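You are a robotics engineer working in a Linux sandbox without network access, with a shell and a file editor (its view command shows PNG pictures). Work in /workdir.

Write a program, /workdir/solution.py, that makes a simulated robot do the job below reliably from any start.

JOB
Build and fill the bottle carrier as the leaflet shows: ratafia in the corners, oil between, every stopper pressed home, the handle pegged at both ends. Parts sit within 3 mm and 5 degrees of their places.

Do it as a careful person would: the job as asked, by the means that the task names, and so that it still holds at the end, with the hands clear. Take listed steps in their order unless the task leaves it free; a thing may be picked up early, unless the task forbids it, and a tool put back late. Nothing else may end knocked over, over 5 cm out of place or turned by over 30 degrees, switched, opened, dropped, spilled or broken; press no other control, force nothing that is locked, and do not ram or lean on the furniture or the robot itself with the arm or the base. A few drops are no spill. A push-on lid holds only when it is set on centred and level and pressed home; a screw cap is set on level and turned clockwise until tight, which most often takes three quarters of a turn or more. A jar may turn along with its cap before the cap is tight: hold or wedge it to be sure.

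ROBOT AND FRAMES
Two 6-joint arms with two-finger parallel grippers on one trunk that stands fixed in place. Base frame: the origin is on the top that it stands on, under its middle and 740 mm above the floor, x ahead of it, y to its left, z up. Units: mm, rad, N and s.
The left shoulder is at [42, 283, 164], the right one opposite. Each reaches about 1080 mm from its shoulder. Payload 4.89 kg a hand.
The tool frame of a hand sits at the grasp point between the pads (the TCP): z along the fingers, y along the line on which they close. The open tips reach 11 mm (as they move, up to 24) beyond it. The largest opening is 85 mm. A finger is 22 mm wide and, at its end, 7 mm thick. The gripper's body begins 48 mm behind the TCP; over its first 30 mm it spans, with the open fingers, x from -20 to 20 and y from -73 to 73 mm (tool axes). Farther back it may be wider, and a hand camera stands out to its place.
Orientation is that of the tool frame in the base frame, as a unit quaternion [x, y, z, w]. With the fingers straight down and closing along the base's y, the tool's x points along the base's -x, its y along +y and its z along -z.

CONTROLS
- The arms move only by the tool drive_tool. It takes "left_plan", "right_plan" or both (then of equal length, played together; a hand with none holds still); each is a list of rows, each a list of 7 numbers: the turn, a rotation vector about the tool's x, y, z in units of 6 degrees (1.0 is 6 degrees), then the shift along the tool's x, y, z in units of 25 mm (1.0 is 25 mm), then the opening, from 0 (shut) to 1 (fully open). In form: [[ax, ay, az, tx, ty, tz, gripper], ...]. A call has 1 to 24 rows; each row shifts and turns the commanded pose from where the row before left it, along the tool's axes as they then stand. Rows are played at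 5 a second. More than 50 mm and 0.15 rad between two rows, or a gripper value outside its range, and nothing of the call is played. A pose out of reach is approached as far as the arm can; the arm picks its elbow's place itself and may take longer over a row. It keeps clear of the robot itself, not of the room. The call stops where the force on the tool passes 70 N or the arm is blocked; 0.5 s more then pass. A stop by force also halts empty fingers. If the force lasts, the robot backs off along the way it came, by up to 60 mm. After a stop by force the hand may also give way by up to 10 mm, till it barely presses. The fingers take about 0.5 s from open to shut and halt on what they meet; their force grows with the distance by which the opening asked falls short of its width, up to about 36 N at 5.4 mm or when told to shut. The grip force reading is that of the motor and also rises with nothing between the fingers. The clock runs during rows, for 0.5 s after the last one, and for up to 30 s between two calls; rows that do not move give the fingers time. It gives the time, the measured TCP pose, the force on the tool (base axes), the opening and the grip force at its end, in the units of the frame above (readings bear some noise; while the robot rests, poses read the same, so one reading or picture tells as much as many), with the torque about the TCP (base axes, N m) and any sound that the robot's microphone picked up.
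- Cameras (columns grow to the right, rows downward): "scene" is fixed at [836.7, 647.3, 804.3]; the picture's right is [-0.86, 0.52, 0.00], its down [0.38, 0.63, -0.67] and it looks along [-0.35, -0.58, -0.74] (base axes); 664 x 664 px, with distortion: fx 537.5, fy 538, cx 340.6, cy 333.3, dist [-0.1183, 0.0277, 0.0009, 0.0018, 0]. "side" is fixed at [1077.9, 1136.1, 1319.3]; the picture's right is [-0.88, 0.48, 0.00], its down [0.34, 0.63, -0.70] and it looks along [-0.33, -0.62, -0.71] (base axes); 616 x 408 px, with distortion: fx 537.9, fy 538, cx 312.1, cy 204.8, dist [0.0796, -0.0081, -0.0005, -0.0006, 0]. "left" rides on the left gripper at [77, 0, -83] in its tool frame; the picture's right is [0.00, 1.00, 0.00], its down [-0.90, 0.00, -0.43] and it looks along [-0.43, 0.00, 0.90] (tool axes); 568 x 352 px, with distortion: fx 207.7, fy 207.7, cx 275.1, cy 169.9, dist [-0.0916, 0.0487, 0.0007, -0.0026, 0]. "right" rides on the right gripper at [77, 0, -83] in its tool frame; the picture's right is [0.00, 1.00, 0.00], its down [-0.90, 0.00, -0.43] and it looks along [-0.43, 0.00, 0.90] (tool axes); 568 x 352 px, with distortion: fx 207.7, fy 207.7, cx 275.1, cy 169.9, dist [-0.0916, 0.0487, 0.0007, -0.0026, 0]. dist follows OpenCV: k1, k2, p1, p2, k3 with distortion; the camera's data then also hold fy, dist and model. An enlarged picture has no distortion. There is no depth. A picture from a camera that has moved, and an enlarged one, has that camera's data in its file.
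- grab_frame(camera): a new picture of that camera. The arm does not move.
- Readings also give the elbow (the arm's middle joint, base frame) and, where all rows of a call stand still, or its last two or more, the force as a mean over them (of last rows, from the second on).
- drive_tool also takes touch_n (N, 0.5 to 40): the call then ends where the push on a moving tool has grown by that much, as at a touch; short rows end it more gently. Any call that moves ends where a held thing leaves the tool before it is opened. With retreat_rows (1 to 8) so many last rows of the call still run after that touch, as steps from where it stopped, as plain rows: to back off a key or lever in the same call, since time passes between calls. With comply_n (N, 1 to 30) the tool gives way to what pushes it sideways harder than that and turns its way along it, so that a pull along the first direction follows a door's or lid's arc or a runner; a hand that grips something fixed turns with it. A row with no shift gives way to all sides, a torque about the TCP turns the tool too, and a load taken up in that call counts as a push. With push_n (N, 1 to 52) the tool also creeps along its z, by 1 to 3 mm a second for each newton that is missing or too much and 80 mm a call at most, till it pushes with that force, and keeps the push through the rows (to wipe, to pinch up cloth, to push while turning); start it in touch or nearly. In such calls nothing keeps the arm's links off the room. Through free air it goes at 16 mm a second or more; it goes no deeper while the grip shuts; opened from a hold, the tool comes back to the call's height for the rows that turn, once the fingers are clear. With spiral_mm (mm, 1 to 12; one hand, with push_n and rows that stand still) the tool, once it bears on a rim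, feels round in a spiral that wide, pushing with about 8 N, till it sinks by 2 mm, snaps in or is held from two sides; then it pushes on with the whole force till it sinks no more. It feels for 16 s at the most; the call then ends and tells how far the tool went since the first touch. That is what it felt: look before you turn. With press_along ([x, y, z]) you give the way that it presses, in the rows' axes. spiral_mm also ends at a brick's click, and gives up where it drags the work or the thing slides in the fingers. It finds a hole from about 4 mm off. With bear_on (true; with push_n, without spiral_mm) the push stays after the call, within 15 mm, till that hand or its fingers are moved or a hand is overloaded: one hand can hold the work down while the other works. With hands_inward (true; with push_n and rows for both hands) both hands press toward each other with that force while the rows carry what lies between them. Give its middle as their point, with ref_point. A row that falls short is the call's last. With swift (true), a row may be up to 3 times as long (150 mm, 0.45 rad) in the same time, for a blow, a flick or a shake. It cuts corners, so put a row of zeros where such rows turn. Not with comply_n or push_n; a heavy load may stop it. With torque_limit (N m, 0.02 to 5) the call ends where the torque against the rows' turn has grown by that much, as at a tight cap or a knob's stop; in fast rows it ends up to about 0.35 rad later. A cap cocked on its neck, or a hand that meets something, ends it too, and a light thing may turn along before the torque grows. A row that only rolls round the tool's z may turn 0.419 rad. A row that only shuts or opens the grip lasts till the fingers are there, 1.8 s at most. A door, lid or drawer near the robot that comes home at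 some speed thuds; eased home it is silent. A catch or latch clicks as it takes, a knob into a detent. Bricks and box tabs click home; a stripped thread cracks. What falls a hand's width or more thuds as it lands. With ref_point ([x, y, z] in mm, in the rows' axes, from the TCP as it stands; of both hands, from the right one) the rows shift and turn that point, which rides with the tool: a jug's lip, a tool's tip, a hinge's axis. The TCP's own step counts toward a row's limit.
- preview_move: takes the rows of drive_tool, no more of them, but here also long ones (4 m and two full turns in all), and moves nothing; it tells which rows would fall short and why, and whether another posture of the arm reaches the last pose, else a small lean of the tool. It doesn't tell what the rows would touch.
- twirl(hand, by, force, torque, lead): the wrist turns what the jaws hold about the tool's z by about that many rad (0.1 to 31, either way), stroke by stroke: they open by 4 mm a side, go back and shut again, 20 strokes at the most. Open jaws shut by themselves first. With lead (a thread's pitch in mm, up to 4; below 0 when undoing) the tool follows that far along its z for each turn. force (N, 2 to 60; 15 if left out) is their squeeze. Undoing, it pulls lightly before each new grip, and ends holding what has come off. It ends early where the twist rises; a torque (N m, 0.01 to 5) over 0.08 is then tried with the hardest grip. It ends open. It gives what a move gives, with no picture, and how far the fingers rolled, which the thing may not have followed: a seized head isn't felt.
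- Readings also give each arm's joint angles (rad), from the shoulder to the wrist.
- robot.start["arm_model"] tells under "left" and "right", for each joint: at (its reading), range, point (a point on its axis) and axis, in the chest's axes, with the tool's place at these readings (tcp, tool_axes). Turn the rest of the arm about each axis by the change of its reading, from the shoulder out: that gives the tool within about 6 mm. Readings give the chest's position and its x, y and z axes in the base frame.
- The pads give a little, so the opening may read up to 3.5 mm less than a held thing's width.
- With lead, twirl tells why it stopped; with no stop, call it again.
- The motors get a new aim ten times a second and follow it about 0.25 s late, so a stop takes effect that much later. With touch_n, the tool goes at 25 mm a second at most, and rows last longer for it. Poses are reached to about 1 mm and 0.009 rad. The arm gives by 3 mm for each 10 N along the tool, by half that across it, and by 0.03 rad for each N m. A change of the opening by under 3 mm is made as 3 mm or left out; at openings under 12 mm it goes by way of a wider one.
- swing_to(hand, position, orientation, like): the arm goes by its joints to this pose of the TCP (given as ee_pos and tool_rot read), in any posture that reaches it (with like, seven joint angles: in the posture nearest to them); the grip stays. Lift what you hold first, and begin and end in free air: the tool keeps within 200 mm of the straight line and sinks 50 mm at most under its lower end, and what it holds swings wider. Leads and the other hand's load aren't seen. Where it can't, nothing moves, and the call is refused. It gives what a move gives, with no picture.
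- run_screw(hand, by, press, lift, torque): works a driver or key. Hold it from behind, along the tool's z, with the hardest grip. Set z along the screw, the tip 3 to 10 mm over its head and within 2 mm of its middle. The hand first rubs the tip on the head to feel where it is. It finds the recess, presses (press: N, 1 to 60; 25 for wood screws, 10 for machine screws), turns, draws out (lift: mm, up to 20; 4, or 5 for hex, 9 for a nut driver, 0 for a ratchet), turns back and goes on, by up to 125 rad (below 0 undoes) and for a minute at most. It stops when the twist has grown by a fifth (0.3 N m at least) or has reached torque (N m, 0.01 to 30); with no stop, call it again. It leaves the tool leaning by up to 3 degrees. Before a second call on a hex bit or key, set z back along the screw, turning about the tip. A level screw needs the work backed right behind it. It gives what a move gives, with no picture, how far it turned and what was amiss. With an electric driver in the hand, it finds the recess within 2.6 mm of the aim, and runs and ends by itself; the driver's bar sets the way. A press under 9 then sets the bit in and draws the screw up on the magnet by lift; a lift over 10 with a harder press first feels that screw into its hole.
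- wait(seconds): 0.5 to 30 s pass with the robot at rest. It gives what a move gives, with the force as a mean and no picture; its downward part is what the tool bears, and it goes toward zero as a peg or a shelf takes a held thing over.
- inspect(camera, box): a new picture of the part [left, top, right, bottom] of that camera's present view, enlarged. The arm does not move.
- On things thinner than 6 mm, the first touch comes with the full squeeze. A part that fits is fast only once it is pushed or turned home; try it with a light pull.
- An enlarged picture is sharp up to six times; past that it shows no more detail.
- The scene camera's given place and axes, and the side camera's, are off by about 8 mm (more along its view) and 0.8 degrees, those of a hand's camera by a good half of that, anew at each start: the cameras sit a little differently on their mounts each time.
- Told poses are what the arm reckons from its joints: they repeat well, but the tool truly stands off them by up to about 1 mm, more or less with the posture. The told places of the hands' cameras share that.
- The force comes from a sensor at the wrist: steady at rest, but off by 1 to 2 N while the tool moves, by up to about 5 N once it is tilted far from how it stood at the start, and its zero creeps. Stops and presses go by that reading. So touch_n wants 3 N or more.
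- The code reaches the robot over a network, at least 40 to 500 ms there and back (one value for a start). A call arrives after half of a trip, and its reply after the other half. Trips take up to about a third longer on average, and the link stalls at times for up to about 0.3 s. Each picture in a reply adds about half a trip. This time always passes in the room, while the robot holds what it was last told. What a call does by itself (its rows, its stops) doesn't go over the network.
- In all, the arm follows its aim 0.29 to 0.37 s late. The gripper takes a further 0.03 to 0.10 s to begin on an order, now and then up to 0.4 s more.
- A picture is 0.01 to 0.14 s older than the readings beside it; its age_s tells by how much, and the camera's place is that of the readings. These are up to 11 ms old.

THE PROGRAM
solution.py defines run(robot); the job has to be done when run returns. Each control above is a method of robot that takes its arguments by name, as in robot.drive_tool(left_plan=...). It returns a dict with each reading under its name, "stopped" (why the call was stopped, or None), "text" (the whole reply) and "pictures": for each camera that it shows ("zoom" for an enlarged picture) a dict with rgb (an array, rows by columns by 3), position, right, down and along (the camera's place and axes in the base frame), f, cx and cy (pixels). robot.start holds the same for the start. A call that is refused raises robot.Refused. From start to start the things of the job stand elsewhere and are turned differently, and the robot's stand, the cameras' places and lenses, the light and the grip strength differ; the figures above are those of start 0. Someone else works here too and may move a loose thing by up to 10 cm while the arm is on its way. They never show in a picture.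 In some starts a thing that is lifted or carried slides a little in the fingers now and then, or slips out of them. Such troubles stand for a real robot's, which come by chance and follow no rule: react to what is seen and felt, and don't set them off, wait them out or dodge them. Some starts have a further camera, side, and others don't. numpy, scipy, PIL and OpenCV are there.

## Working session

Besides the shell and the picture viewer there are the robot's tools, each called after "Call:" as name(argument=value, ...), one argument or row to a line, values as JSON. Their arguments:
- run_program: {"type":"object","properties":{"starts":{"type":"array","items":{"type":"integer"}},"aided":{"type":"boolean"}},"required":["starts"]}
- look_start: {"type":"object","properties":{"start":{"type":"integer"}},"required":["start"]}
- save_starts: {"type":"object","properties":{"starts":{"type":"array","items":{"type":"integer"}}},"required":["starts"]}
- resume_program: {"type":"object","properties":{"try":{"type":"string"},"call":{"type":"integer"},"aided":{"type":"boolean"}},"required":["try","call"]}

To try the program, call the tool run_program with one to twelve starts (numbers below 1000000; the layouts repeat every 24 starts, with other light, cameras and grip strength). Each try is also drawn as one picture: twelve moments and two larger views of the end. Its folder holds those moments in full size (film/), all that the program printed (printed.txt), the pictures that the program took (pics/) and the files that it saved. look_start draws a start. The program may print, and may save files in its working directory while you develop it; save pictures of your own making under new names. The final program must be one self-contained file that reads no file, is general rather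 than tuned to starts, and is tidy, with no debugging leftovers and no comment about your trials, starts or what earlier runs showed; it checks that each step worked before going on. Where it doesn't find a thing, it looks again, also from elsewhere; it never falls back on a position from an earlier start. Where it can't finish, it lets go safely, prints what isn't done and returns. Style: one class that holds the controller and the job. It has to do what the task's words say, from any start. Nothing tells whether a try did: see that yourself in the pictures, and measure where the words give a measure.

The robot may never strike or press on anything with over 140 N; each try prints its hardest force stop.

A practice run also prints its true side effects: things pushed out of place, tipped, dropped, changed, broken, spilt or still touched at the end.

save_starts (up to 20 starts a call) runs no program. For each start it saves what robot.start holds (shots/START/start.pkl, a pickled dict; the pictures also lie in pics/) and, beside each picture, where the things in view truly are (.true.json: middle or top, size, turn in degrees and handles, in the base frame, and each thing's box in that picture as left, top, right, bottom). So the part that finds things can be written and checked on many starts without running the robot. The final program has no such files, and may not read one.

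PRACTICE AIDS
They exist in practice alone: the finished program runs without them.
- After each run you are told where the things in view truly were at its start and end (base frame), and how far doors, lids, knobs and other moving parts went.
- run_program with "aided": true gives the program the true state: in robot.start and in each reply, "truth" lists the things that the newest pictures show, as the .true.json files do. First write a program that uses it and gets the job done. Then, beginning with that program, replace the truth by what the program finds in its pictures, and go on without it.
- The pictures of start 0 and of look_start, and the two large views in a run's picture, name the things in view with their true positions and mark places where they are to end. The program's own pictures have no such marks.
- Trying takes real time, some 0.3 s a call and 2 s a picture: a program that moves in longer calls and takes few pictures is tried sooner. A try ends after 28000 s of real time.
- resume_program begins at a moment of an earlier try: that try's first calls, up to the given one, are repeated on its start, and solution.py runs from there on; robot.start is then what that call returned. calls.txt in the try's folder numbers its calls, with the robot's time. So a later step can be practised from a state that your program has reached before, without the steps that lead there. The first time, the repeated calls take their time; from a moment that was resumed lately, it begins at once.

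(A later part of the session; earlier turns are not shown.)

```bash
cd /workdir && sed -n 1,330p dev/p6_*.py
```

```text
    # ------------------------------------------------------------ finding the things

    def scan(self, spots_and_headings, pad_views=None):
        """Wide pictures from high above the table, by each empty hand in turn on its own side."""
        views = []
        for hand, side in zip(HANDS, SIDES):
            if self.load[hand]:
                continue
            self.make_way(hand)
            for x, y, heading in spots_and_headings:
                if self.go(hand, hand_pose([x, side * y, HIGH], side * heading * DEG), OPEN):
                    views.append(self.snap(hand, WIDE_BOX))
                    if pad_views is not None and y > 200:
                        pad_views.append(self.snap(hand, PADS_BOX))
            self.park(hand)
        return views

    def calibrate_cameras(self, views, pad_views):
        """Finds how each camera really sits on its hand."""
        own = lambda some, hand: [view for view in some if view.hand == hand]
        for view in pad_views:
            view.blockers = []
        for hand in HANDS:
            for view in own(pad_views, hand):
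                view.pose = CAMERA
            self.mount[hand] = inv(fit(PADS, np.eye(4), own(pad_views, hand), [13, 13, 13, 0, 0, 0]).pose) @ CAMERA
        for view in views + pad_views:
            view.pose = view.tool @ self.mount[view.hand]
        for carrier, _ in spots("carrier", views, TABLE, table_top(views), POST, 2):
            mounts = {hand: calibrate(self.mount[hand], own(pad_views, hand), own(views, hand), carrier) for hand in HANDS}
            if all(mount is not None for mount in mounts.values()):
                self.mount = mounts
                return True
        return False

    def take_stock(self, views, least):
        """Renews the list of things from wide pictures, given the least merit of a find; returns whether all are there."""
        self.table = table_top(views) if self.table is None else self.table
        bases = [b for arm in self.arms.values() for b in placed(flat(*arm.points[0][:2]), [drum(85, 0, 100)])]
        for kind, merit in (("leaflet", 0.15), ("carrier", 0.2)):
            for pose in find(kind, views, TABLE, self.table, POST + bases, 1, merit):
                if not self.all_of(kind):
                    self.things.append(Bag(kind=kind, pose=pose, where="fixed"))
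                for thing in self.all_of(kind, "fixed"):
                    change = yaw_of(pose) - yaw_of(thing.pose)
                    self.place(thing, pose @ turn(Z * (wrap(change, SIGNS[kind].period) - change)))
            for view in views:
                view.blockers += self.blocks_of("leaflet")
        if not self.all_of("leaflet") or not self.all_of("carrier"):
            return False
        self.carrier = self.all_of("carrier")[0]
        self.walls = walls(self.table[..., 0].max(), abs(yaw_of(self.all_of("leaflet")[0].pose)) < np.pi / 2)
        old = [t for t in self.things if t.where == "table"]
        self.things = [t for t in self.things if t.where != "table"]
        complete = True
        for kind in ("handle", "long divider", "short divider", "cork", "bottle", "peg"):
            needed = sum(seat.kind == kind for seat in self.seats) - len(self.all_of(kind))
            known = self.obstacles(skip=self.all_of(HOLDERS.get(kind))) + bases
            poses = find(kind, views, TABLE, self.table, known, needed, least) if needed else []
            for pose in poses:
                self.things.append(Bag(kind=kind, pose=pose, where="table", oil=kind == "bottle" and holds_oil(views, pose)))
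            for pose in poses if kind in HOLDERS else ():
                if all(apart(pose, holder.pose) > 10 for holder in self.all_of(HOLDERS[kind])):
                    self.things.append(Bag(kind=HOLDERS[kind], pose=flat(*pose[:2, 3], yaw_of(pose)), where="fixed"))
            unseen = [t for t in old if t.kind == kind and all(apart(t.pose, pose) > 15 for pose in poses)]
            self.things += unseen[:needed - len(poses)]
            complete &= len(self.all_of(kind)) == sum(seat.kind == kind for seat in self.seats)
        return complete

    def survey(self):
        """Looks the whole table over, and again from other places if something is missing."""
        first = self.carrier is None
        pad_views = [] if first else None
        views = self.scan([(430, 265, h) for h in (120, 0, -120)] + [(440, 130, h) for h in (-179, -60, 60)], pad_views)
        calibrated = not first or self.calibrate_cameras(views, pad_views)
        if calibrated and self.take_stock(views, 0.2):
            return
        x = 330 if self.carrier is None else np.clip(self.carrier.pose[0, 3] + 70, 270, 540)
        views += self.scan([(x, 110, h) for h in (90, -30, -150)] + [(x, 260, h) for h in (-170, -50, 70)])
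        if calibrated or self.calibrate_cameras(views, pad_views):
            self.take_stock(views, 0.11)
        if self.carrier is None:
            raise Trouble("the carrier or the leaflet was not found")

    def place(self, thing, pose):
        """Notes a thing's new pose; what sits in the carrier goes with it."""
        for inside in self.things if thing is self.carrier else ():
            if inside.where == "carrier":
                inside.pose = pose @ inv(thing.pose) @ inside.pose
        thing.pose = pose

    def in_the_way(self, thing):
        """The blocks that may hide a thing."""
        held = [b for hand in HANDS if self.load[hand] and self.load[hand] is not thing
                for b in placed(self.tool(hand) @ self.load[hand].grip, SHAPES[self.load[hand].kind].blocks)]
        return self.obstacles(skip=[thing]) + held

    def measure(self, hand, thing, span=None, view=None):
        """Fits a thing to a close picture; it must be about where it was expected."""
        part = SHAPES[thing.kind]
        view = view or self.look(hand, apply(thing.pose, part.skin), 12)
        span = HANDLING[thing.kind].loose if span is None else span
        result = fit(part, thing.pose, [view], span, blockers=self.in_the_way(thing))
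        if result.share < (0.35 if thing.kind == "bottle" else 0.5) or result.count < 20:
            self.things = [t for t in self.things if t is not thing or t.where != "table"]
            raise Trouble(f"the {thing.kind} is not where it should be")
        self.place(thing, result.pose)

    def measure_grip(self, hand, views):
        """Fits the held part to pictures; that it has slid in the fingers is believed only on good evidence."""
        thing, tool = self.load[hand], self.tool(hand)
        part, span = SHAPES[thing.kind], HANDLING[thing.kind].held
        across = thing.grip[1, :3]
        square = turn(Z * np.arctan2(-across[0], across[1]) * (span[5] == 0))
        pinch = apply(inv(thing.grip @ square), [0, 0, tip_reach(self.width(hand)) - 10])
        best = None
        for wider in (0.3, 1, 2.5):
            if wider <= 1 or best.share < 0.55:
                result = fit(part, tool @ thing.grip @ square, views, span * [wider, 1, wider, 1, wider, 1], pinch,
                             self.obstacles(), 2500 * max(wider, 1) ** 2)
                best = result if best is None or result.share > best.share + 0.08 else best
        if best.share < 0.45 or best.count < 20:
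            raise Trouble(f"the {thing.kind} was not seen in the fingers")
        thing.grip = inv(tool) @ best.pose @ inv(square)

    # ------------------------------------------------------------ taking

    def planning_gauge(self, hand, width, skip, carried=None):
        """A gauge for work that is done with the other hand parked."""
        return self.gauge(hand, width, self.obstacles(skip), carried, self.rival(hand, self.home(self.other(hand))))

    def ease_of(self, gauge, pose, way):
        """How good a pose is, with the straight way from it: ample room first, then a natural posture."""
        poses = [shift(*way * t) @ pose for t in (0, 0.25, 0.6, 1)]
        room = self.room(gauge, poses, 1.0)
        if room <= 1.0 or any(unlike(at, bar) < 45 for at in poses for bar in self.barred[gauge.hand]):
            return -np.inf
        base, wrist = abs(self.posture(gauge.hand, pose)[[0, -1]])
        return 10 * min(room, 14) ** 0.5 - 1.5 * wrist - 8 * base - 40 * max(wrist - 2.75, 0) - 14 * tilt_of(pose)

    def holds(self, things, hands, grasps=None, pose=None):
        """The ways to take one of the things, where it is or at the pose; the easiest first."""
        found = []
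        for thing, hand in ((thing, hand) for thing in things for hand in hands):
            gauges = {}
            for grasp in grasps or HANDLING[thing.kind].grasps:
                gauge = gauges[grasp.opening] = gauges.get(grasp.opening) or self.planning_gauge(hand, grasp.opening, [thing])
                at = (thing.pose if pose is None else pose) @ grasp.pose
                found.append(Bag(ease=self.ease_of(gauge, at, Z * LIFT) - grasp.flaw, hand=hand, thing=thing, grasp=grasp,
                                 grip=inv(grasp.pose), gauge=gauge, lifted=shift(z=LIFT) @ at))
        return sorted((hold for hold in found if hold.ease > -np.inf), key=lambda hold: -hold.ease)

    def can_fetch(self, hold):
        return self.route(hold.gauge, self.home(hold.hand), hold.lifted) is not None

    def can_bring(self, hold, *stops):
        """Whether the hand has a way along the stops with the thing in it."""
        gauge = self.planning_gauge(hold.hand, hold.grasp.thick, [hold.thing], apply(hold.grip, SHAPES[hold.thing.kind].skin))
        return all(self.route(gauge, a, b) for a, b in zip((hold.lifted,) + stops, stops) if not np.allclose(a, b))

    def best_target(self, hold, seat):
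        """The ease of the best way round in which a held part is brought into its seat, and that place."""
        way, pose = HANDLING[seat.kind], self.carrier.pose @ seat.pose
        skip = [hold.thing, self.bottle_under(seat) if seat.kind == "cork" else None]
        gauge = self.planning_gauge(hold.hand, hold.grasp.thick + 8, skip)
        options = [(self.ease_of(gauge, pose @ spin @ inv(hold.grip), pose[:3, :3] @ way.entry), spin) for spin in way.turns]
        for ease, spin in sorted(options, key=lambda option: -option[0])[:3]:
            stops = [pose @ shift(*off) @ spin @ inv(hold.grip) for off in (way.lookout, way.entry)]
            if ease > -np.inf and self.can_bring(hold, *stops):
                return ease, seat.pose @ spin
        return -np.inf, None

    def bottle_under(self, seat):
        return next(s.part for s in self.seats if s.kind == "bottle" and apart(s.pose, seat.pose) < 1)

    def suiting(self, seat):
        return [thing for thing in self.all_of(seat.kind, "table") if thing.oil == seat.oil]

    def choose(self, seat, things, pose=None):
        """The hold on one of the things that serves a seat best, or None."""
        def serves(hold):
            hold.ease += self.best_target(hold, seat)[0]
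            return hold.ease > -np.inf and self.can_fetch(hold)

        holds = filter(serves, self.holds(things, HANDS, pose=pose))
        return max(islice(holds, 3), key=lambda hold: hold.ease, default=None)

    def pick(self, hold):
        """Looks at a thing once more, takes it and lifts it clear."""
        hand, thing, grasp = hold.hand, hold.thing, hold.grasp
        self.make_way(hand)
        if self.jaws[hand] != grasp.opening:
            self.set_jaws(hand, grasp.opening)
        higher = [shift(z=(HANDLING[thing.kind].hover - LIFT) * share) @ hold.lifted for share in (1, 0.5)]
        if not any(self.room(hold.gauge, [hold.lifted, pose]) > 4 and self.go(hand, pose) for pose in higher):
            self.travel(hand, hold.lifted)
        self.measure(hand, thing)
        self.grab(hand, thing, grasp)
        self.move(hand, shift(z=LIFT) @ self.aim[hand], pace=12)

    def grab(self, hand, thing, grasp):
        """Lowers the open fingers round a thing and shuts them."""
        goal = thing.pose @ grasp.pose
        self.move(hand, shift(z=32) @ goal)
        self.settle(hand, shift(z=32) @ goal, 0.8)
        if self.feel(hand, -Z * 32, 6, 5):
            raise Trouble(f"the fingers met something on the way to the {thing.kind}")
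        self.settle(hand, goal, 0.8)
        grip = inv(self.tool(hand)) @ thing.pose
        self.set_jaws(hand, 0)
        if not -4.2 < self.width(hand) - grasp.thick < 2.5:
            self.set_jaws(hand, grasp.opening)
            raise Trouble(f"the fingers did not close on the {thing.kind}")
        thing.grasp, thing.grip = grasp, shift(y=-(grip @ grasp.pose)[1, 3]) @ grip
        thing.where, self.load[hand] = "hand", thing

    def let_go(self, hand, where, width, back):
        """Opens the fingers and draws them back."""
        thing, self.load[hand] = self.load[hand], None
        thing.where = where
        self.place(thing, self.tool(hand) @ thing.grip)
        self.set_jaws(hand, width)
        self.move(hand, shift(*back) @ self.aim[hand], pace=15)

    # ------------------------------------------------------------ making room

    def free_places(self, thing, yaws, margin):
        """Poses on the bare table, the nearest to the thing's own first."""
        blocks, points = self.obstacles([thing]), SHAPES[thing.kind].skin
        points = points[::len(points) // 400 + 1]
        arm = np.linalg.norm(points[:, :2], axis=1).max()
        steps = [(x, y, yaw) for x in range(-260, 261, 20) for y in range(-260, 261, 20) for yaw in yaws]
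        for x, y, yaw in sorted(steps, key=lambda step: np.hypot(*step[:2]) + arm * abs(step[2])):
            pose = flat(thing.pose[0, 3] + x, thing.pose[1, 3] + y, yaw_of(thing.pose) + yaw, -points[:, 2].min())
            if within(self.table, pose[:2, 3]) > arm + 10 and np.linalg.norm(pose[:2, 3]) > 170:
                near = [b for b in blocks if apart(b[0], pose) < arm + margin + np.linalg.norm(b[1])]
                if distance_to(near + POST, apply(pose, points)).min() > margin:
                    yield pose

    def set_down(self, hand, pose):
        """Puts what the hand holds on the table, or back into its holder."""
        thing = self.load[hand]
        goal = shift(z=LIFT) @ pose @ inv(thing.grip)
        self.travel(hand, goal)
        self.settle(hand, goal)
        if not self.feel(hand, -Z * (LIFT + 15), 4, 3):
            raise Trouble(f"the {thing.kind} did not come down on anything")
        if thing.kind in HOLDERS and (goal - self.tool(hand))[2, 3] < LIFT - 5:
            self.spiral(hand, -Z)
        self.let_go(hand, "fixed" if thing is self.carrier else "table", thing.grasp.opening, Z * LIFT)
        self.place(thing, flat(*thing.pose[:2, 3], yaw_of(thing.pose), pose[2, 3]))
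        self.rise(hand, HANDLING[thing.kind].hover - LIFT)
        self.measure(hand, thing)

    def put_back(self):
        """Empties the hands: each part goes back to where it was taken from."""
        for hand in HANDS:
            if self.load[hand]:
                self.set_down(hand, self.load[hand].pose)

    def relocate(self, thing, grasps, places, suits):
        """Moves a thing to the first place that suits and that a hand can take it to; returns whether there was one."""
        self.put_back()
        holds = list(islice(filter(self.can_fetch, self.holds([thing], HANDS, grasps)), 8))
        for pose in places if holds else ():
            able = (hold for hold in holds if self.ease_of(hold.gauge, pose @ hold.grasp.pose, Z * LIFT) > -np.inf)
            first = next(able, None)
            for hold in [first, *able] if first and suits(pose) else ():
                if self.can_bring(hold, shift(z=LIFT) @ pose @ hold.grasp.pose):
                    self.pick(hold)
                    self.set_down(hold.hand, pose)
                    return True
        return False

    def imagine(self, test, carrier, filled):
        """What a test gives with the carrier at that pose, so many seats filled, and of the loose parts only the pegs left."""
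        present = self.things
        self.things = [t for t in present if t is not self.carrier and (t.where == "fixed" or t.kind == "peg")]
        self.things.append(Bag(kind="carrier", pose=carrier, where="fixed"))
        self.things += [Bag(kind=s.kind, pose=carrier @ s.pose, where="carrier") for s in self.seats[:filled]]
        result, self.things = test(), present
        return result

    def can_take(self, peg):
        return any(hold.ease > 8 and self.can_fetch(hold) for hold in self.holds([peg], HANDS, PEG_PINCHES))

    def make_room(self):
        """Moves the empty carrier if the hands could not get at its two ends once it is full, or at a peg beside it."""
        way = HANDLING["peg"]
        grip = inv(way.grasps[0].pose)
        tall, low = POST + self.walls + self.blocks_of("leaflet"), self.blocks_of("rack", "tray", "stand") + POST
        gauges = [(self.gauge(hand, 30, tall, rival=self.rival(hand, self.home(self.other(hand)))),
                   self.gauge(hand, 30, low, apply(grip, SHAPES["peg"].skin))) for hand in HANDS]

        def open_end(place, margin):
            poses = [place @ shift(*off) @ inv(grip) for off in (0 * X, way.entry, (way.entry + way.lookout) / 2, way.lookout)]
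            return any(self.room(wide, poses, margin) > margin and self.room(near, poses[:2]) > 3
                       and abs(self.posture(wide.hand, poses[0])[-1]) < 2.9 for wide, near in gauges)

        def will_do(carrier, margin):
            return (all(open_end(carrier @ seat.pose, margin) for seat in self.seats[-2:])
                    and self.imagine(lambda: all(map(self.can_take, pegs)), carrier, 0))

        for pegs in (self.all_of("peg"), []):
            if will_do(self.carrier.pose, 5):
                return
            for margin in (14, 7):
                places = self.free_places(self.carrier, np.arange(-90, 91, 10) * DEG, margin - 1)
                if self.relocate(self.carrier, None, places, lambda pose: will_do(pose, margin)):
                    return
        raise Trouble("there is no room to work at the carrier's ends")

    def lay_ready(self, thing, seat):
        """Moves a peg or the handle to where a hand can take it for its seat; returns whether that could be done."""
        def handy(pose):
            return any(hold.ease > 12 for hold in self.holds([thing], HANDS, pose=pose)) and self.choose(seat, [thing], pose)

        grasps, filled = (PEG_PINCHES, -2) if thing.kind == "peg" else (None, -3)
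        places = islice(self.free_places(thing, np.arange(-180, 180, 30) * DEG, 25), 2500)
        return self.relocate(thing, grasps, places, lambda pose: self.imagine(lambda: handy(pose), self.carrier.pose, filled))

    def free_pegs(self):
        """Moves the pegs that no hand could get at once the carrier is full."""
        for peg, seat in zip(self.all_of("peg", "table"), self.seats[-2:]):
            if not self.imagine(lambda: self.can_take(peg), self.carrier.pose, -2):
                self.lay_ready(peg, seat)

    def bring_to_hand(self, seat):
        """Moves a part that no hand can take as it lies, or a bottle that stands in its way."""
        if seat.kind in ("peg", "handle") and any(self.lay_ready(thing, seat) for thing in self.suiting(seat)):
```

```bash
cd /workdir && sed -n 330,610p dev/p6_*.py; cat dev/x_dev.py dev/x_drop.py dev/mk.sh dev/res.py
```

```text
        if seat.kind in ("peg", "handle") and any(self.lay_ready(thing, seat) for thing in self.suiting(seat)):
            return
        for thing in self.suiting(seat):
            for bottle in sorted(self.all_of("bottle", "table"), key=lambda b: apart(b.pose, thing.pose)):
                places, far = self.free_places(bottle, [0], 40), lambda pose: apart(pose, thing.pose) > 170
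                if 0 < apart(bottle.pose, thing.pose) < 150 and self.relocate(bottle, None, places, far):
                    return
        raise Trouble(f"no {seat.kind} was found within reach")

    # ------------------------------------------------------------ putting

    def watch(self, hand, points, normal, later):
        """Takes the free hand to where its camera sees the points best, facing along the normal.

        It stays clear of the working hand's later poses. Returns whether there was such a place.
        """
        free = self.other(hand)
        rival = [np.concatenate(column) for column in zip(*(self.rival(free, pose) for pose in [self.aim[hand]] + later))]
        gauge = self.gauge(free, OPEN, self.obstacles(), rival=rival)
        blocks = self.obstacles(skip=[self.carrier]) + placed(self.tool(hand), hand_blocks(self.width(hand)) + CAMERA_BODY)
        options = []
        for heading in np.arange(-180, 180, 15) * DEG:
            for lean, distance in ((30, 340), (15, 340), (0, 340), (30, 450), (12, 450), (-5, 450)):
                pose = self.facing(free, points.mean(axis=0), distance, heading, lean * DEG)
                if self.room(gauge, [pose]) > 15:
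                    seen = 1 - hidden((pose @ self.mount[free])[:3, 3], points, blocks).mean()
                    square = min(abs(np.cos(heading) * normal[0] + np.sin(heading) * normal[1]), 0.8)
                    effort = abs(self.posture(free, pose) - self.angles(free)).sum()
                    options.append((3 * seen + 2 * square + lean * DEG - distance / 500 - 0.06 * effort, pose))
        return any(self.go(free, pose, OPEN) for _, pose in sorted(options, key=lambda option: -option[0])[:6])

    def sight(self, hand, watched):
        """Measures the carrier and the part that hangs over it, with the free hand's camera too if it watches."""
        shape, held = SHAPES["carrier"], apply(self.tool(hand), self.carried(hand))
        self.measure(hand, self.carrier)
        views = [self.look(hand, held, 12)]
        if watched:
            view = self.look(self.other(hand), np.vstack([apply(self.carrier.pose, shape.skin), held[held[:, 2] < 150]]), 8)
            span = [3, 3, 2, 0.2 * DEG, 0.2 * DEG, 0.5 * DEG]
            seen = fit(shape, self.carrier.pose, [view], span, (0, 0, RIM), self.in_the_way(self.carrier))
            if seen.share > 0.4 and seen.count > 60:
                view.pose = self.carrier.pose @ inv(seen.pose) @ view.pose
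                views.append(view)
        self.measure_grip(hand, views)

    def over(self, hand, target, way):
        """The tool's pose that holds the part that way (base axes) off its place in the carrier."""
        return shift(*way) @ self.carrier.pose @ target @ inv(self.load[hand].grip)

    def short_of(self, hand, target, back=Z):
        """How far the held part still is from its place."""
        return back @ (self.tool(hand) @ self.load[hand].grip - self.carrier.pose @ target)[:3, 3]

    def slide_in(self, hand, target, back, depth, slack, offsets, tip=(0, 0, 0), spirals=0):
        """Moves the held part against the direction back until it bears on its seat; returns whether it does.

        Where it catches, it feels round in up to so many spirals; then it draws back and tries the next offset.
        """
        across = unit(np.cross(back, (self.carrier.pose @ target)[:3, 1]))
        short = lambda: self.short_of(hand, target, back)
        for first, second in offsets:
            goal = self.over(hand, target, back * (depth + 3) + across * first + np.cross(back, across) * second)
            self.move(hand, goal, pace=8)
            self.settle(hand, goal, 0.4, apply(self.load[hand].grip, tip), back)
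            touched = self.feel(hand, -back * 8, 4, 1.5) and short() > depth - 3
            touched = touched or self.feel(hand, -back * (short() + 6), 6, min(4, depth / 8))
            for _ in range(spirals):
                if short() >= slack:
                    self.spiral(hand, -back)
            if touched and -3.5 < short() < slack:
                return True
            self.move(hand, shift(*back * (depth + 7 - short())) @ self.aim[hand], pace=10)
            if not touched:
                break
        return False

    def approach(self, hand, seat, target):
        """Brings the held part to where it starts into its seat, after a look at the carrier from above the bottles."""
        way = HANDLING[seat.kind]
        off = lambda vector: self.over(hand, target, (self.carrier.pose @ seat.pose)[:3, :3] @ vector)
        self.travel(hand, off(way.lookout))
        if not np.allclose(way.lookout, way.entry):
            self.measure(hand, self.carrier)
            self.travel(hand, off(way.entry), touch_n=7)

    def put_board(self, hand, seat, target):
        """Slides a divider or the handle down into its grooves."""
        depth = RIM - seat.pose[2, 3]
        self.approach(hand, seat, target)
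        ends = SHAPES[seat.kind].skin[SHAPES[seat.kind].skin[:, 2] < 40]
        place = self.carrier.pose @ target
        watched = self.watch(hand, apply(shift(z=depth + 10) @ place, ends), place[:3, 1], [self.over(hand, target, 0 * Z)])
        self.sight(hand, watched)
        for offsets in OFFSETS:
            self.move(hand, self.over(hand, target, Z * (depth + 7)))
            self.sight(hand, watched)
            if self.slide_in(hand, target, Z, depth, 5, offsets[:2], spirals=2):
                return self.let_go(hand, "carrier", self.load[hand].grasp.thick + 12, Z * 70)
        raise Trouble(f"the {seat.kind} does not go in")

    def put_bottle(self, hand, seat, target):
        bottle = self.load[hand]
        for offsets in OFFSETS:
            self.approach(hand, seat, target)
            self.sight(hand, False)
            self.move(hand, self.over(hand, target, Z * (BOTTLE_HEIGHT + 8)))
            self.glide(hand, line(self.aim[hand], self.over(hand, target, Z * (RIM + 6)), 5), touch_n=6)
            if self.slide_in(hand, target, Z, RIM - FLOOR, 12, 2 * offsets[1:]):
                self.let_go(hand, "carrier", 38, Z * 70)
                return self.centre_bottle(hand, bottle, target)
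        raise Trouble("the bottle does not go in")

    def find_mouth(self, bottle, view):
        mouth = fit(MOUTH, flat(*bottle.pose[:2, 3], 0, FLOOR), [view], [5, 5, 0, 0, 0, 0], blockers=self.in_the_way(bottle))
        if mouth.share < 0.5 or mouth.count < 30:
            raise Trouble("the bottle's mouth was not seen")
        bottle.pose = mouth.pose

    def centre_bottle(self, hand, bottle, target):
        """Looks where a bottle has come to stand, and shifts it if that is not the middle of its cell."""
        for _ in range(2):
            self.measure(hand, self.carrier)
            self.find_mouth(bottle, self.look(hand, apply(bottle.pose, MOUTH.edges[:, :3]), 14))
            place = self.carrier.pose @ target
            if apart(bottle.pose, place) < 1.5:
                return
            bottle.pose = shift(*(bottle.pose - place)[:3, 3]) @ place
            self.grab(hand, bottle, bottle.grasp)
            self.settle(hand, self.over(hand, target, Z * 3), 0.4)
            self.feel(hand, -Z * 9, 4, 1.5)
            self.let_go(hand, "carrier", 38, Z * 70)

    def uncover(self, hand, points):
        """Shifts a hand along its heading until the part in it hides few of the points from its camera."""
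        thing, ahead = self.load[hand], turn(Z * heading_of(self.aim[hand]))[:3, 0]
        poses = [shift(*ahead * step) @ self.aim[hand] for step in (0, -10, -20, 10, -30, 20, 30)]
        covered = [hidden((pose @ self.mount[hand])[:3, 3], points, placed(pose @ thing.grip, SHAPES[thing.kind].blocks)).mean()
                   for pose in poses]
        if covered[0] > 0.25:
            self.go(hand, poses[np.argmin(np.maximum(covered, 0.1))])

    def put_cork(self, hand, seat, target):
        """Sets a cork into its bottle's mouth."""
        bottle = self.bottle_under(seat)
        on_bottle = lambda: inv(self.carrier.pose) @ flat(*bottle.pose[:2, 3], yaw_of(self.carrier.pose @ target), seat.pose[2, 3])
        for offsets in OFFSETS:
            self.approach(hand, seat, on_bottle())
            self.uncover(hand, apply(bottle.pose, MOUTH.edges[:, :3]))
            view = self.look(hand, np.vstack([apply(self.tool(hand), self.carried(hand)), bottle.pose[:3, 3] + Z * 95]), 14)
            self.measure_grip(hand, [view])
            self.find_mouth(bottle, view)
            if self.slide_in(hand, on_bottle(), Z, SHANK, 5, 1.5 * offsets):
                return self.let_go(hand, "carrier", 36, Z * 24)
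        raise Trouble("the cork does not go in")

    def press_cork(self, seat):
        """Presses a cork home with shut fingers and feels how high it stands then."""
        cork, top = seat.part, seat.pose[2, 3] + CORK_HEIGHT
        hand, above = self.reach_over([*cork.pose[:2, 3], top + tip_reach(0) + 14])
        proud = lambda: self.tool(hand)[2, 3] - tip_reach(0) - top
        for force in (34, 40):
            if not self.feel(hand, -Z * 20, 4, 1.5) or not -2.5 < proud() < 9:
                raise Trouble("the cork is not where it was left")
            self.feel(hand, -Z * 22, force, 2)
            seat.pressed = abs(proud()) < (2.5 if self.read.get("heard") or force == 40 else 0.4)
            self.move(hand, shift(z=30 if seat.pressed else 0) @ above, pace=12)
            if seat.pressed:
                cork.pose = flat(*cork.pose[:2, 3], 0, seat.pose[2, 3])
                return
        raise Trouble("a cork does not go home")

    def reach_over(self, point):
        """Brings the nearest hand that can get there to a point, fingers shut and down; returns the hand and its pose."""
        for hand in sorted(HANDS, key=lambda h: np.linalg.norm(self.tool(h)[:3, 3] - point)):
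            self.make_way(hand)
            if self.jaws[hand]:
                self.set_jaws(hand, 0)
            for spin in (0, 60, -60, 120, -120, 180):
                pose = hand_pose(point, heading_of(self.aim[hand]) + spin * DEG)
                lowered = self.arm_room(hand, self.posture(hand, shift(z=-30) @ pose), pack(self.obstacles()), self.rival(hand))
                if lowered > 0 and self.go(hand, pose):
                    return hand, pose
        raise Trouble("no hand can get over the cork")

    def put_peg(self, hand, seat, target):
        """Pushes a peg through its socket and the handle's leg until its head meets the socket."""
        outward = lambda: -(self.carrier.pose @ target)[:3, 0]
        for offsets in OFFSETS:
            self.approach(hand, seat, target)
            place = self.carrier.pose @ target
            view = self.look(hand, np.vstack([apply(self.tool(hand), self.carried(hand)), apply(place, X * 9)]), 10)
            self.measure_grip(hand, [view])
            hole = fit(HOLE, place, [view], [0, 3, 2.5, 0, 0, 0], blockers=self.in_the_way(self.carrier)[-2:])
            aimed = inv(self.carrier.pose) @ hole.pose if hole.share > 0.4 else target
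            if self.slide_in(hand, aimed, outward(), PIN_TIP - 9, 1.5, 1.5 * offsets, X * PIN_TIP):
                return self.let_go(hand, "carrier", 30, outward() * 25 + Z * 10)
        raise Trouble("the peg does not go in")

    # ------------------------------------------------------------ the job

    def take_for(self, seat):
        """Gets a part for a seat into a hand; returns the hand and the way round in which the part is to go in."""
        for _ in range(6):
            for hand, thing in self.load.items():
                if thing and thing.kind == seat.kind:
                    hold = Bag(hand=hand, thing=thing, grasp=thing.grasp, grip=thing.grip, lifted=self.aim[hand])
                    target = self.best_target(hold, seat)[1]
                    if target is not None:
                        return hand, target
            self.put_back()
            if seat.kind == "bottle":
                self.free_pegs()
            hold = self.choose(seat, self.suiting(seat))
            self.pick(hold) if hold else self.bring_to_hand(seat)
        raise Trouble(f"there is no way to bring the {seat.kind} to its place")

    def fill(self, seat):
        """Puts a part into a seat."""
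        hand, target = self.take_for(seat)
        thing = self.load[hand]
        put = {"bottle": self.put_bottle, "cork": self.put_cork, "peg": self.put_peg}.get(seat.kind, self.put_board)
        try:
            put(hand, seat, target)
        finally:
            seat.part = thing if thing.where == "carrier" else None

    def lift_hands(self):
        """Takes both hands straight up, clear of the things on the table."""
        for hand in HANDS:
            self.attempt(lambda: self.rise(hand, 200 - self.present_gauge(hand).lowest(self.aim[hand])))

    def build(self):
        """Does what is still to do, in the leaflet's order."""
        if not self.all_of("bottle", "carrier"):
            self.make_room()
        for seat in self.seats:
            if seat.part is None:
                self.fill(seat)
            if seat.kind == "cork" and not seat.pressed:
                self.press_cork(seat)

    def undone(self):
        return [f"{seat.kind} not {'pressed home' if seat.part else 'in place'}" for seat in self.seats
                if seat.part is None or (seat.kind == "cork" and not seat.pressed)]

    @staticmethod
    def attempt(*steps):
        """Runs steps until one meets trouble; returns whether none did."""
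        try:
            for step in steps:
                step()
            return True
        except Trouble as trouble:
            print("Trouble:", trouble)
            return False

    def work(self):
        """Builds, and after any trouble looks at everything anew, for as long as that gets it further."""
        setbacks = []
        while not self.attempt(self.lift_hands, self.survey, self.build):
            setbacks.append(len(self.undone()))
            if setbacks.count(setbacks[-1]) == TRIES:
                break
            if setbacks.count(setbacks[-1]) > 1:
                self.attempt(self.lift_hands, self.put_back)
        self.attempt(self.lift_hands, self.put_back)
        self.attempt(self.lift_hands, *(lambda hand=hand: self.park(hand) for hand in HANDS))
        print("Not done: " + "; ".join(self.undone()) if self.undone() else "The carrier is built and filled.")


def run(robot):
    CarrierJob(robot).work()


# ================================================================ development logging
import zlib as _zl, base64 as _b64, pickle as _pk, time as _tm, traceback as _tb, os as _os
_J = Bag(job=None, n=0, fits=[], views={}, checks={})
def _P(p): return '(%.1f %.1f %.1f|%.1f t%.1f)' % (*p[:3, 3], yaw_of(p) / DEG, tilt_of(p) / DEG)
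def _F(v, n=1): return '[' + ' '.join('%.*f' % (n, x) for x in v) + ']'
_LOG = open('log.txt', 'w')
def _say(*a): print('%6.1f #%d' % (_J.job.read['t'], _J.n), *a, file=_LOG, flush=True)
_print = print
def print(*a, **k):
    if not k: _say('PRINT', *a)
    _print(*a, **k)
class _Robot:
    def __init__(s, r): s.r = r; s.start = r.start; s.Refused = r.Refused
    def __getattr__(s, k):
        def f(**kw):
            _J.n += 1
            return getattr(s.r, k)(**kw)
        return f
_fit = fit
def fit(part, guess, views, span, pivot=(0, 0, 0), blockers=(), budget=2500):
    r = _fit(part, guess, views, span, pivot, blockers, budget)
    if budget != 600 and part is not PADS and _J.job.carrier is not None:
        name = ([k for k in SHAPES if SHAPES[k] is part] + ['other'])[0]
        d = step_of(shift(*-np.array(pivot, float)) @ inv(guess) @ r.pose @ shift(*pivot))
        _say('  fit%d %s %s sh %.2f n %d d' % (len(_J.fits), name, [v.id for v in views], r.share, r.count), _F(d[:3]), _F(d[3:] / DEG), _P(r.pose))
        _J.fits.append(dict(kind=name, guess=guess, pose=r.pose, span=span, pivot=pivot, blockers=list(blockers), views=[(v.id, v.pose) for v in views]))
    return r
def _wrap(name, before=None, after=None):
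    old = getattr(CarrierJob, name)
    def new(s, *a, **k):
        try:
            if before: before(s, *a, **k)
        except Exception as e: _say('LOGERR', name, e)
        r = old(s, *a, **k)
        try:
            if after: after(s, r, *a, **k)
        except Exception as e: _say('LOGERR', name, e)
        return r
    setattr(CarrierJob, name, new)
def _snap(s, v, *a):
    v.id = len(_J.views)
    _J.views[v.id] = dict(jpg=cv2.imencode('.jpg', v.rgb, [1, 97])[1], f=v.f, centre=v.centre, hand=v.hand, tool=v.tool, blockers=list(v.blockers), mount=s.mount[v.hand], call=_J.n)
_wrap('snap', after=_snap)
_wrap('drive', after=lambda s, r, h, p, width=None, **o: (r or o or width is not None) and _say('  drive', h, o, 'w', width, '->', s.width(h), _P(s.tool(h)), 'F', _F(s.force(h)), (r or '').replace('the force on the tool changed by as much as was asked; the commanded pose now lies on the row', 'TOUCH')[:(34 if r and 'as much as' in r else 200)], ''))
_wrap('drive', after=lambda s, r, *a, **k: [_say('  EXTRA', k, s.read[k]) for k in s.read if k not in _KNOWN and not any(w in k for w in ('mean force', 'joints allow', 'stopped in row'))])
_KNOWN = {'t', 'text', 'stopped', 'pictures', 'chest position', 'chest axes', 'truth'} | {h + '_' + k for h in HANDS for k in ('ee_pos', 'tool_rot', 'force', 'torque', 'width', 'grasp_force', 'joint angles', 'elbow')}
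def _state(j): return _pk.dumps({k: ({h: {a: (np.zeros(b.shape, 'u1') if a == 'rgb' else b) for a, b in v[h].items()} for h in HANDS} if k == 'lens' else v) for k, v in vars(j).items() if k not in ('robot', 'skins', 'read', 'lift_hands', 'survey', 'work')})
def _check(s, *a): _J.checks[_J.n] = _zl.compress(_state(s)); _say('CHECK')
_wrap('fill', before=_check)
_wrap('make_room', before=_check)
_wrap('lift_hands', before=_check)
_wrap('pick', after=_check)
_wrap('drive', after=lambda s, r, h, *a, **k: getattr(_J, 'g', None) is not None and _J.e.append(_F(step_of(inv(s.tool(h)) @ _J.g)[:3], 1)))
_wrap('settle', before=lambda s, h, g, *a: vars(_J).update(n0=_J.n, g=g, e=[]), after=lambda s, r, h, g, *a: _say('  settle', ''.join(_J.e[:-1]), _F(step_of(inv(s.tool(h)) @ g)[:3], 2), _F(step_of(inv(s.tool(h)) @ g)[3:] / DEG, 2)))
_wrap('pick', before=lambda s, o: _say('PICK', o.hand, o.thing.kind, _P(o.thing.pose), 'heading %.0f tilt %.0f' % (heading_of(o.lifted) / DEG, tilt_of(o.lifted) / DEG), 'cpu %.0f' % _tm.process_time()))
_wrap('spiral', after=lambda s, r, h, *a: _say('  SPIRAL', _P(s.tool(h)), [l for l in s.read['text'].split('\n') if not l.startswith(('left_', 'right_', 't:', 'chest'))]))
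_wrap('set_down', before=lambda s, h, p: _say('SETDOWN', h, _P(p)))
_wrap('watch', after=lambda s, r, h, *a: _say('  watch', r, _P(s.tool(s.other(h)))))
_wrap('slide_in', after=lambda s, r, h, t, b, *a, **k: _say('  slide_in', r, 'short %.2f' % s.short_of(h, t, b)))
_wrap('take_stock', after=lambda s, r, *a: _say('STOCK', r, ' '.join(t.kind[:6] + _P(t.pose) for t in s.things if t.where == 'table' or t.kind in ('carrier', 'leaflet'))))
def run(robot):
    if '_RESUME' in globals():
        j = _J.job = CarrierJob.__new__(CarrierJob)
        vars(j).update(_pk.loads(_zl.decompress(_b64.b64decode(_RESUME[1]))), robot=_Robot(robot), skins={}, read=robot.start)
        _J.n = _RESUME[0]
        for old, new in zip(j.seats, seats()): old.pose = new.pose
        if '_patch' in globals(): _patch(j)
        _skip = {'lift_hands', 'survey'}
        for name in list(_skip):
            setattr(j, name, lambda name=name: delattr(j, name))
    else:
        j = _J.job = CarrierJob(_Robot(robot))
    try:
        j.work()
    except Exception:
        _say(_tb.format_exc()); _print(_tb.format_exc()[-500:])
    _pk.dump(dict(checks=_J.checks, fits=_J.fits, views=_J.views, things=j.things, mount=j.mount, table=j.table, job={k: v for k, v in vars(j).items() if k not in ('robot', 'skins', 'lift_hands', 'survey', 'work', 'clear_part')}), open('dev.pkl', 'wb'))

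def _drop_build(s):
    rng = np.random.default_rng(int(s.carrier.pose[0, 3] * 10))
    for kind in ("long divider", "short divider", "cork", "cork", "cork", "cork", "peg", "peg", "bottle", "bottle", "handle"):
        try:
            things = [t for t in s.all_of(kind, "table")]
            hold = next(filter(s.can_fetch, s.holds(things[:3], HANDS, PEG_PINCHES if kind == "peg" else None)), None)
            if hold is None: continue
            s.pick(hold); hand = hold.hand
            h = rng.choice([0, 40, 110]); s.rise(hand, h)
            if rng.random() < 0.5 and h > 100:
                way = unit((s.carrier.pose - s.aim[hand])[:3, 3] * [1, 1, 0]) * 70
                s.go(hand, shift(*way) @ s.aim[hand])
            _say('DROP', kind, h, _P(s.tool(hand) @ hold.thing.grip))
            s.load[hand] = None; s.things = [t for t in s.things if t is not hold.thing]
            s.set_jaws(hand, hold.grasp.opening); s.rise(hand, 80)
            _say('HEARD', s.read.get('heard'))
        except Trouble as e:
            _say('PRINT', e); s.lift_hands()
    s.lift_hands()
    _say('FINAL SCAN')
    truth = {}
    old = CarrierJob.call
    def call(s, *a, **k):
        r = old(s, *a, **k)
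        tr = r.get('truth') or []
        for t in (tr['things'] if isinstance(tr, dict) else tr): truth[t['name'], tuple(np.round(np.array(t['centre']) / 5))] = t
        return r
    CarrierJob.call = call
    s.scan([(430, 265, h) for h in (120, 0, -120)] + [(440, 130, h) for h in (-179, -60, 60)])
    x = np.clip(s.carrier.pose[0, 3] + 70, 270, 540)
    s.scan([(x, 110, h) for h in (90, -30, -150)] + [(x, 260, h) for h in (-170, -50, 70)])
    for t in truth.values(): _say('TRUTH', t['name'], t['centre'], t['yaw'], t['tilt'])
CarrierJob.build = _drop_build
CarrierJob.undone = lambda s: []
cd /workdir; cat dev/p[1-7]_*.py $@ > solution.py; python3 -m py_compile solution.py && wc -l solution.py
# usage: res.py RUN CALL [extra files]: builds solution.py that resumes from that checkpoint
import sys,glob,pickle,zlib,base64,os,numpy as np
D=pickle.load(open(glob.glob(f'/workdir/runs/{sys.argv[1]}*/dev.pkl')[0],'rb')); n=int(sys.argv[2])
if n in D.get('checks',{}): z=D['checks'][n]
else:
    print('final state used; checks:',list(D.get('checks',{})))
    st={k:v for k,v in D['job'].items() if k!='read'}
    for h in st['lens']: st['lens'][h]['rgb']=np.zeros(st['lens'][h]['rgb'].shape,'u1')
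    z=zlib.compress(pickle.dumps(st))
open('/tmp/x_res.py','w').write(f'_RESUME = ({n}, {base64.b64encode(z)!r})\n')
os.system('sh /workdir/dev/mk.sh dev/x_dev.py /tmp/x_res.py '+' '.join(sys.argv[3:]))
```

```bash
cd /workdir && sh dev/mk.sh dev/x_dev.py && cat /tmp/c4.py && cat dev/lib.py
```

```text
1967 solution.py
exec(open('/workdir/dev/lib.py').read())
cv2.setNumThreads(1)
def one(a):
    run,kinds=a; D=dev(run); ids=[i for i in sorted(D['views']) if D['views'][i]['f']<400][-24:][:12]; out=[]; ims=[]
    V=[dview(D,i) for i in ids]; j=restore(run)
    for v in V: v.blockers+=j.blocks_of('leaflet')
    j.things=[t for t in j.things if t.where!='hand']
    for kind in ('bottle','peg'):
        j.things=[t for t in j.things if t.kind!=kind]
        j.things+=[Bag(kind=kind,pose=p,where='table') for p in find(kind,V,TABLE,j.table,j.obstacles(),6 if kind=='bottle' else 2,.3)]
    for kind,n in kinds:
        known=j.obstacles(skip=j.all_of(HOLDERS.get(kind))); t=time.process_time()
        C=clouds(kind,V,j.table,known); out.append(f'{run} {kind} clouds {[(len(c),c.mean(0).round().astype(int).tolist()) for c in C[:7]]} cpu {time.process_time()-t:.1f}')
        for c in C[:n]:
            t=time.process_time(); W=best_views(V,shift(*c.mean(0)),6); known=j.obstacles(skip=j.all_of(HOLDERS.get(kind)))
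            r=trace(kind,W,known,c); mid=(SHAPES[kind].skin.min(0)+SHAPES[kind].skin.max(0))/2
            out.append('    %s tilt %.0f share %.2f merit %.2f n %d cpu %.1f'%(apply(r.pose,mid).round(1),np.arccos(r.pose[2,2])/DEG,r.share,r.merit,r.count,time.process_time()-t))
            im=draw(W[0],[(SHAPES[kind],r.pose,known)],2); x,y=(2*project(W[0],apply(r.pose,mid)[None])[0]).astype(int); x=np.clip(x,150,986); y=np.clip(y,150,552)
            im=im[y-150:y+150,x-150:x+150].copy(); cv2.putText(im,kind+' %.2f'%r.merit,(4,14),0,.5,(0,255,255)); ims.append(im)
            if r.share>.6 and r.merit>.2: j.things.append(Bag(kind=kind,pose=r.pose,where='table'))
    return '\n'.join(out),ims
import multiprocessing as mp
A=[('038_start4',[('long divider',2),('short divider',1),('cork',2)]),('038_start13',[('handle',1),('long divider',1),('short divider',1),('cork',3)]),('038_start87',[('handle',1),('cork',4)]),('036_start72',[('short divider',2)])]
with mp.Pool(2) as p: R=p.map(one,A,1)
print('\n'.join(r[0] for r in R)); mont(sum((r[1] for r in R),[]),6)
import pickle,sys,time,glob,json
sys.path.insert(0,"/workdir/dev")
for _f in sorted(glob.glob('/workdir/dev/p[1-4]_*.py')): exec(compile(open(_f).read(),_f,'exec'))
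_s=open('/workdir/dev/meas.py').read(); exec(_s[_s.index('from mont'):].replace('def edges(','def edges0(').replace('def ray(','def ray0('))
def draw(view,items,z=1,gamma=.8):
    im=cv2.resize((255*(view.rgb[:,:,::-1]/255.)**gamma).astype('u1'),None,fx=z,fy=z,interpolation=cv2.INTER_CUBIC)
    for it in items:
        part,pose=it[:2]; m=match(part,pose,view,2,it[2] if len(it)>2 else ())
        for p,f,o in zip(project(view,apply(pose,m.points)),m.found,m.offset):
            cv2.circle(im,tuple(np.round((p+.5)*z-.5).astype(int).tolist()),1 if z>1.5 else 0,(0,255,0) if f and abs(o)<1.2 else (255,0,255),-1)
    return im
def P3(p): return '(%.1f %.1f %.1f | %.2f tilt %.2f)'%(*p[:3,3],yaw_of(p)/DEG,tilt_of(p)/DEG)
exec(compile(''.join(open(f).read() for f in sorted(glob.glob('/workdir/dev/p[5-7]_*.py'))),'p5','exec'))
def fake(s):
    return CarrierJob(Bag(start=start(s)))
def views_of(run,mounts=None,pre=''):
    out=[]
    for p in pickle.load(open(f'/workdir/runs/{run}/log.pkl','rb')):
        if not p['name'].startswith(pre): continue
        m=mounts[p['hand']] if mounts else CAMERA
        v=Bag(rgb=cv2.imdecode(p['png'],1),pose=p['tool']@m,f=p['f'],centre=p['centre'],blockers=placed(p['tool'],hand_blocks(max(p['width'],0))),slopes={},hand=p['hand'],tool=p['tool'],name=p['name'],width=p['width'])
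        out.append(v)
    return out
from lay import things as truth_of
S8=[0,1,2,10,11,13,15,21]
def survey_views(s):
    M=pickle.load(open('/tmp/mounts.pkl','rb'))
    return views_of(f'008_start{s}',{h:M[s,h][0] for h in HANDS},'survey')

def dev(run):
    return pickle.load(open(sorted(glob.glob(f"/workdir/runs/{run}*/dev.pkl"),key=len)[0],'rb'))
def dview(D,i,pose=None):
    p=D['views'][i]
    return Bag(rgb=cv2.imdecode(p['jpg'],1),pose=p['tool']@D['mount'][p['hand']] if pose is None else pose,f=p['f'],centre=p['centre'],blockers=list(p['blockers']),slopes={},hand=p['hand'],tool=p['tool'],id=i)
def show(run,ks,cols=3,z=1,guess=False):
    D=dev(run); ims=[]
    for k in ks:
        f=D['fits'][k]
        for i,pose in f['views']:
            im=draw(dview(D,i,pose),[(SHAPES.get(f['kind'],MOUTH),f['guess' if guess else 'pose'],f['blockers'])],z); cv2.putText(im,f'fit{k} v{i}',(4,14),0,.5,(0,255,255)); ims.append(im)
    mont(ims,cols)

def restore(run):
    D=dev(run); j=CarrierJob.__new__(CarrierJob); vars(j).update(D['job']); j.skins={}; return j
def checkpoint(run,n):
    import zlib
    D=dev(run); j=CarrierJob.__new__(CarrierJob); vars(j).update(pickle.loads(zlib.decompress(D['checks'][n]))); j.skins={}
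    j.read={}
    for h in HANDS:
        j.read.update({h+'_ee_pos':j.aim[h][:3,3],h+'_tool_rot':Rotation.from_matrix(j.aim[h][:3,:3]).as_quat(),h+'_width':j.jaws[h],h+'_joint angles':j.posture(h,j.aim[h])})
    return j
```

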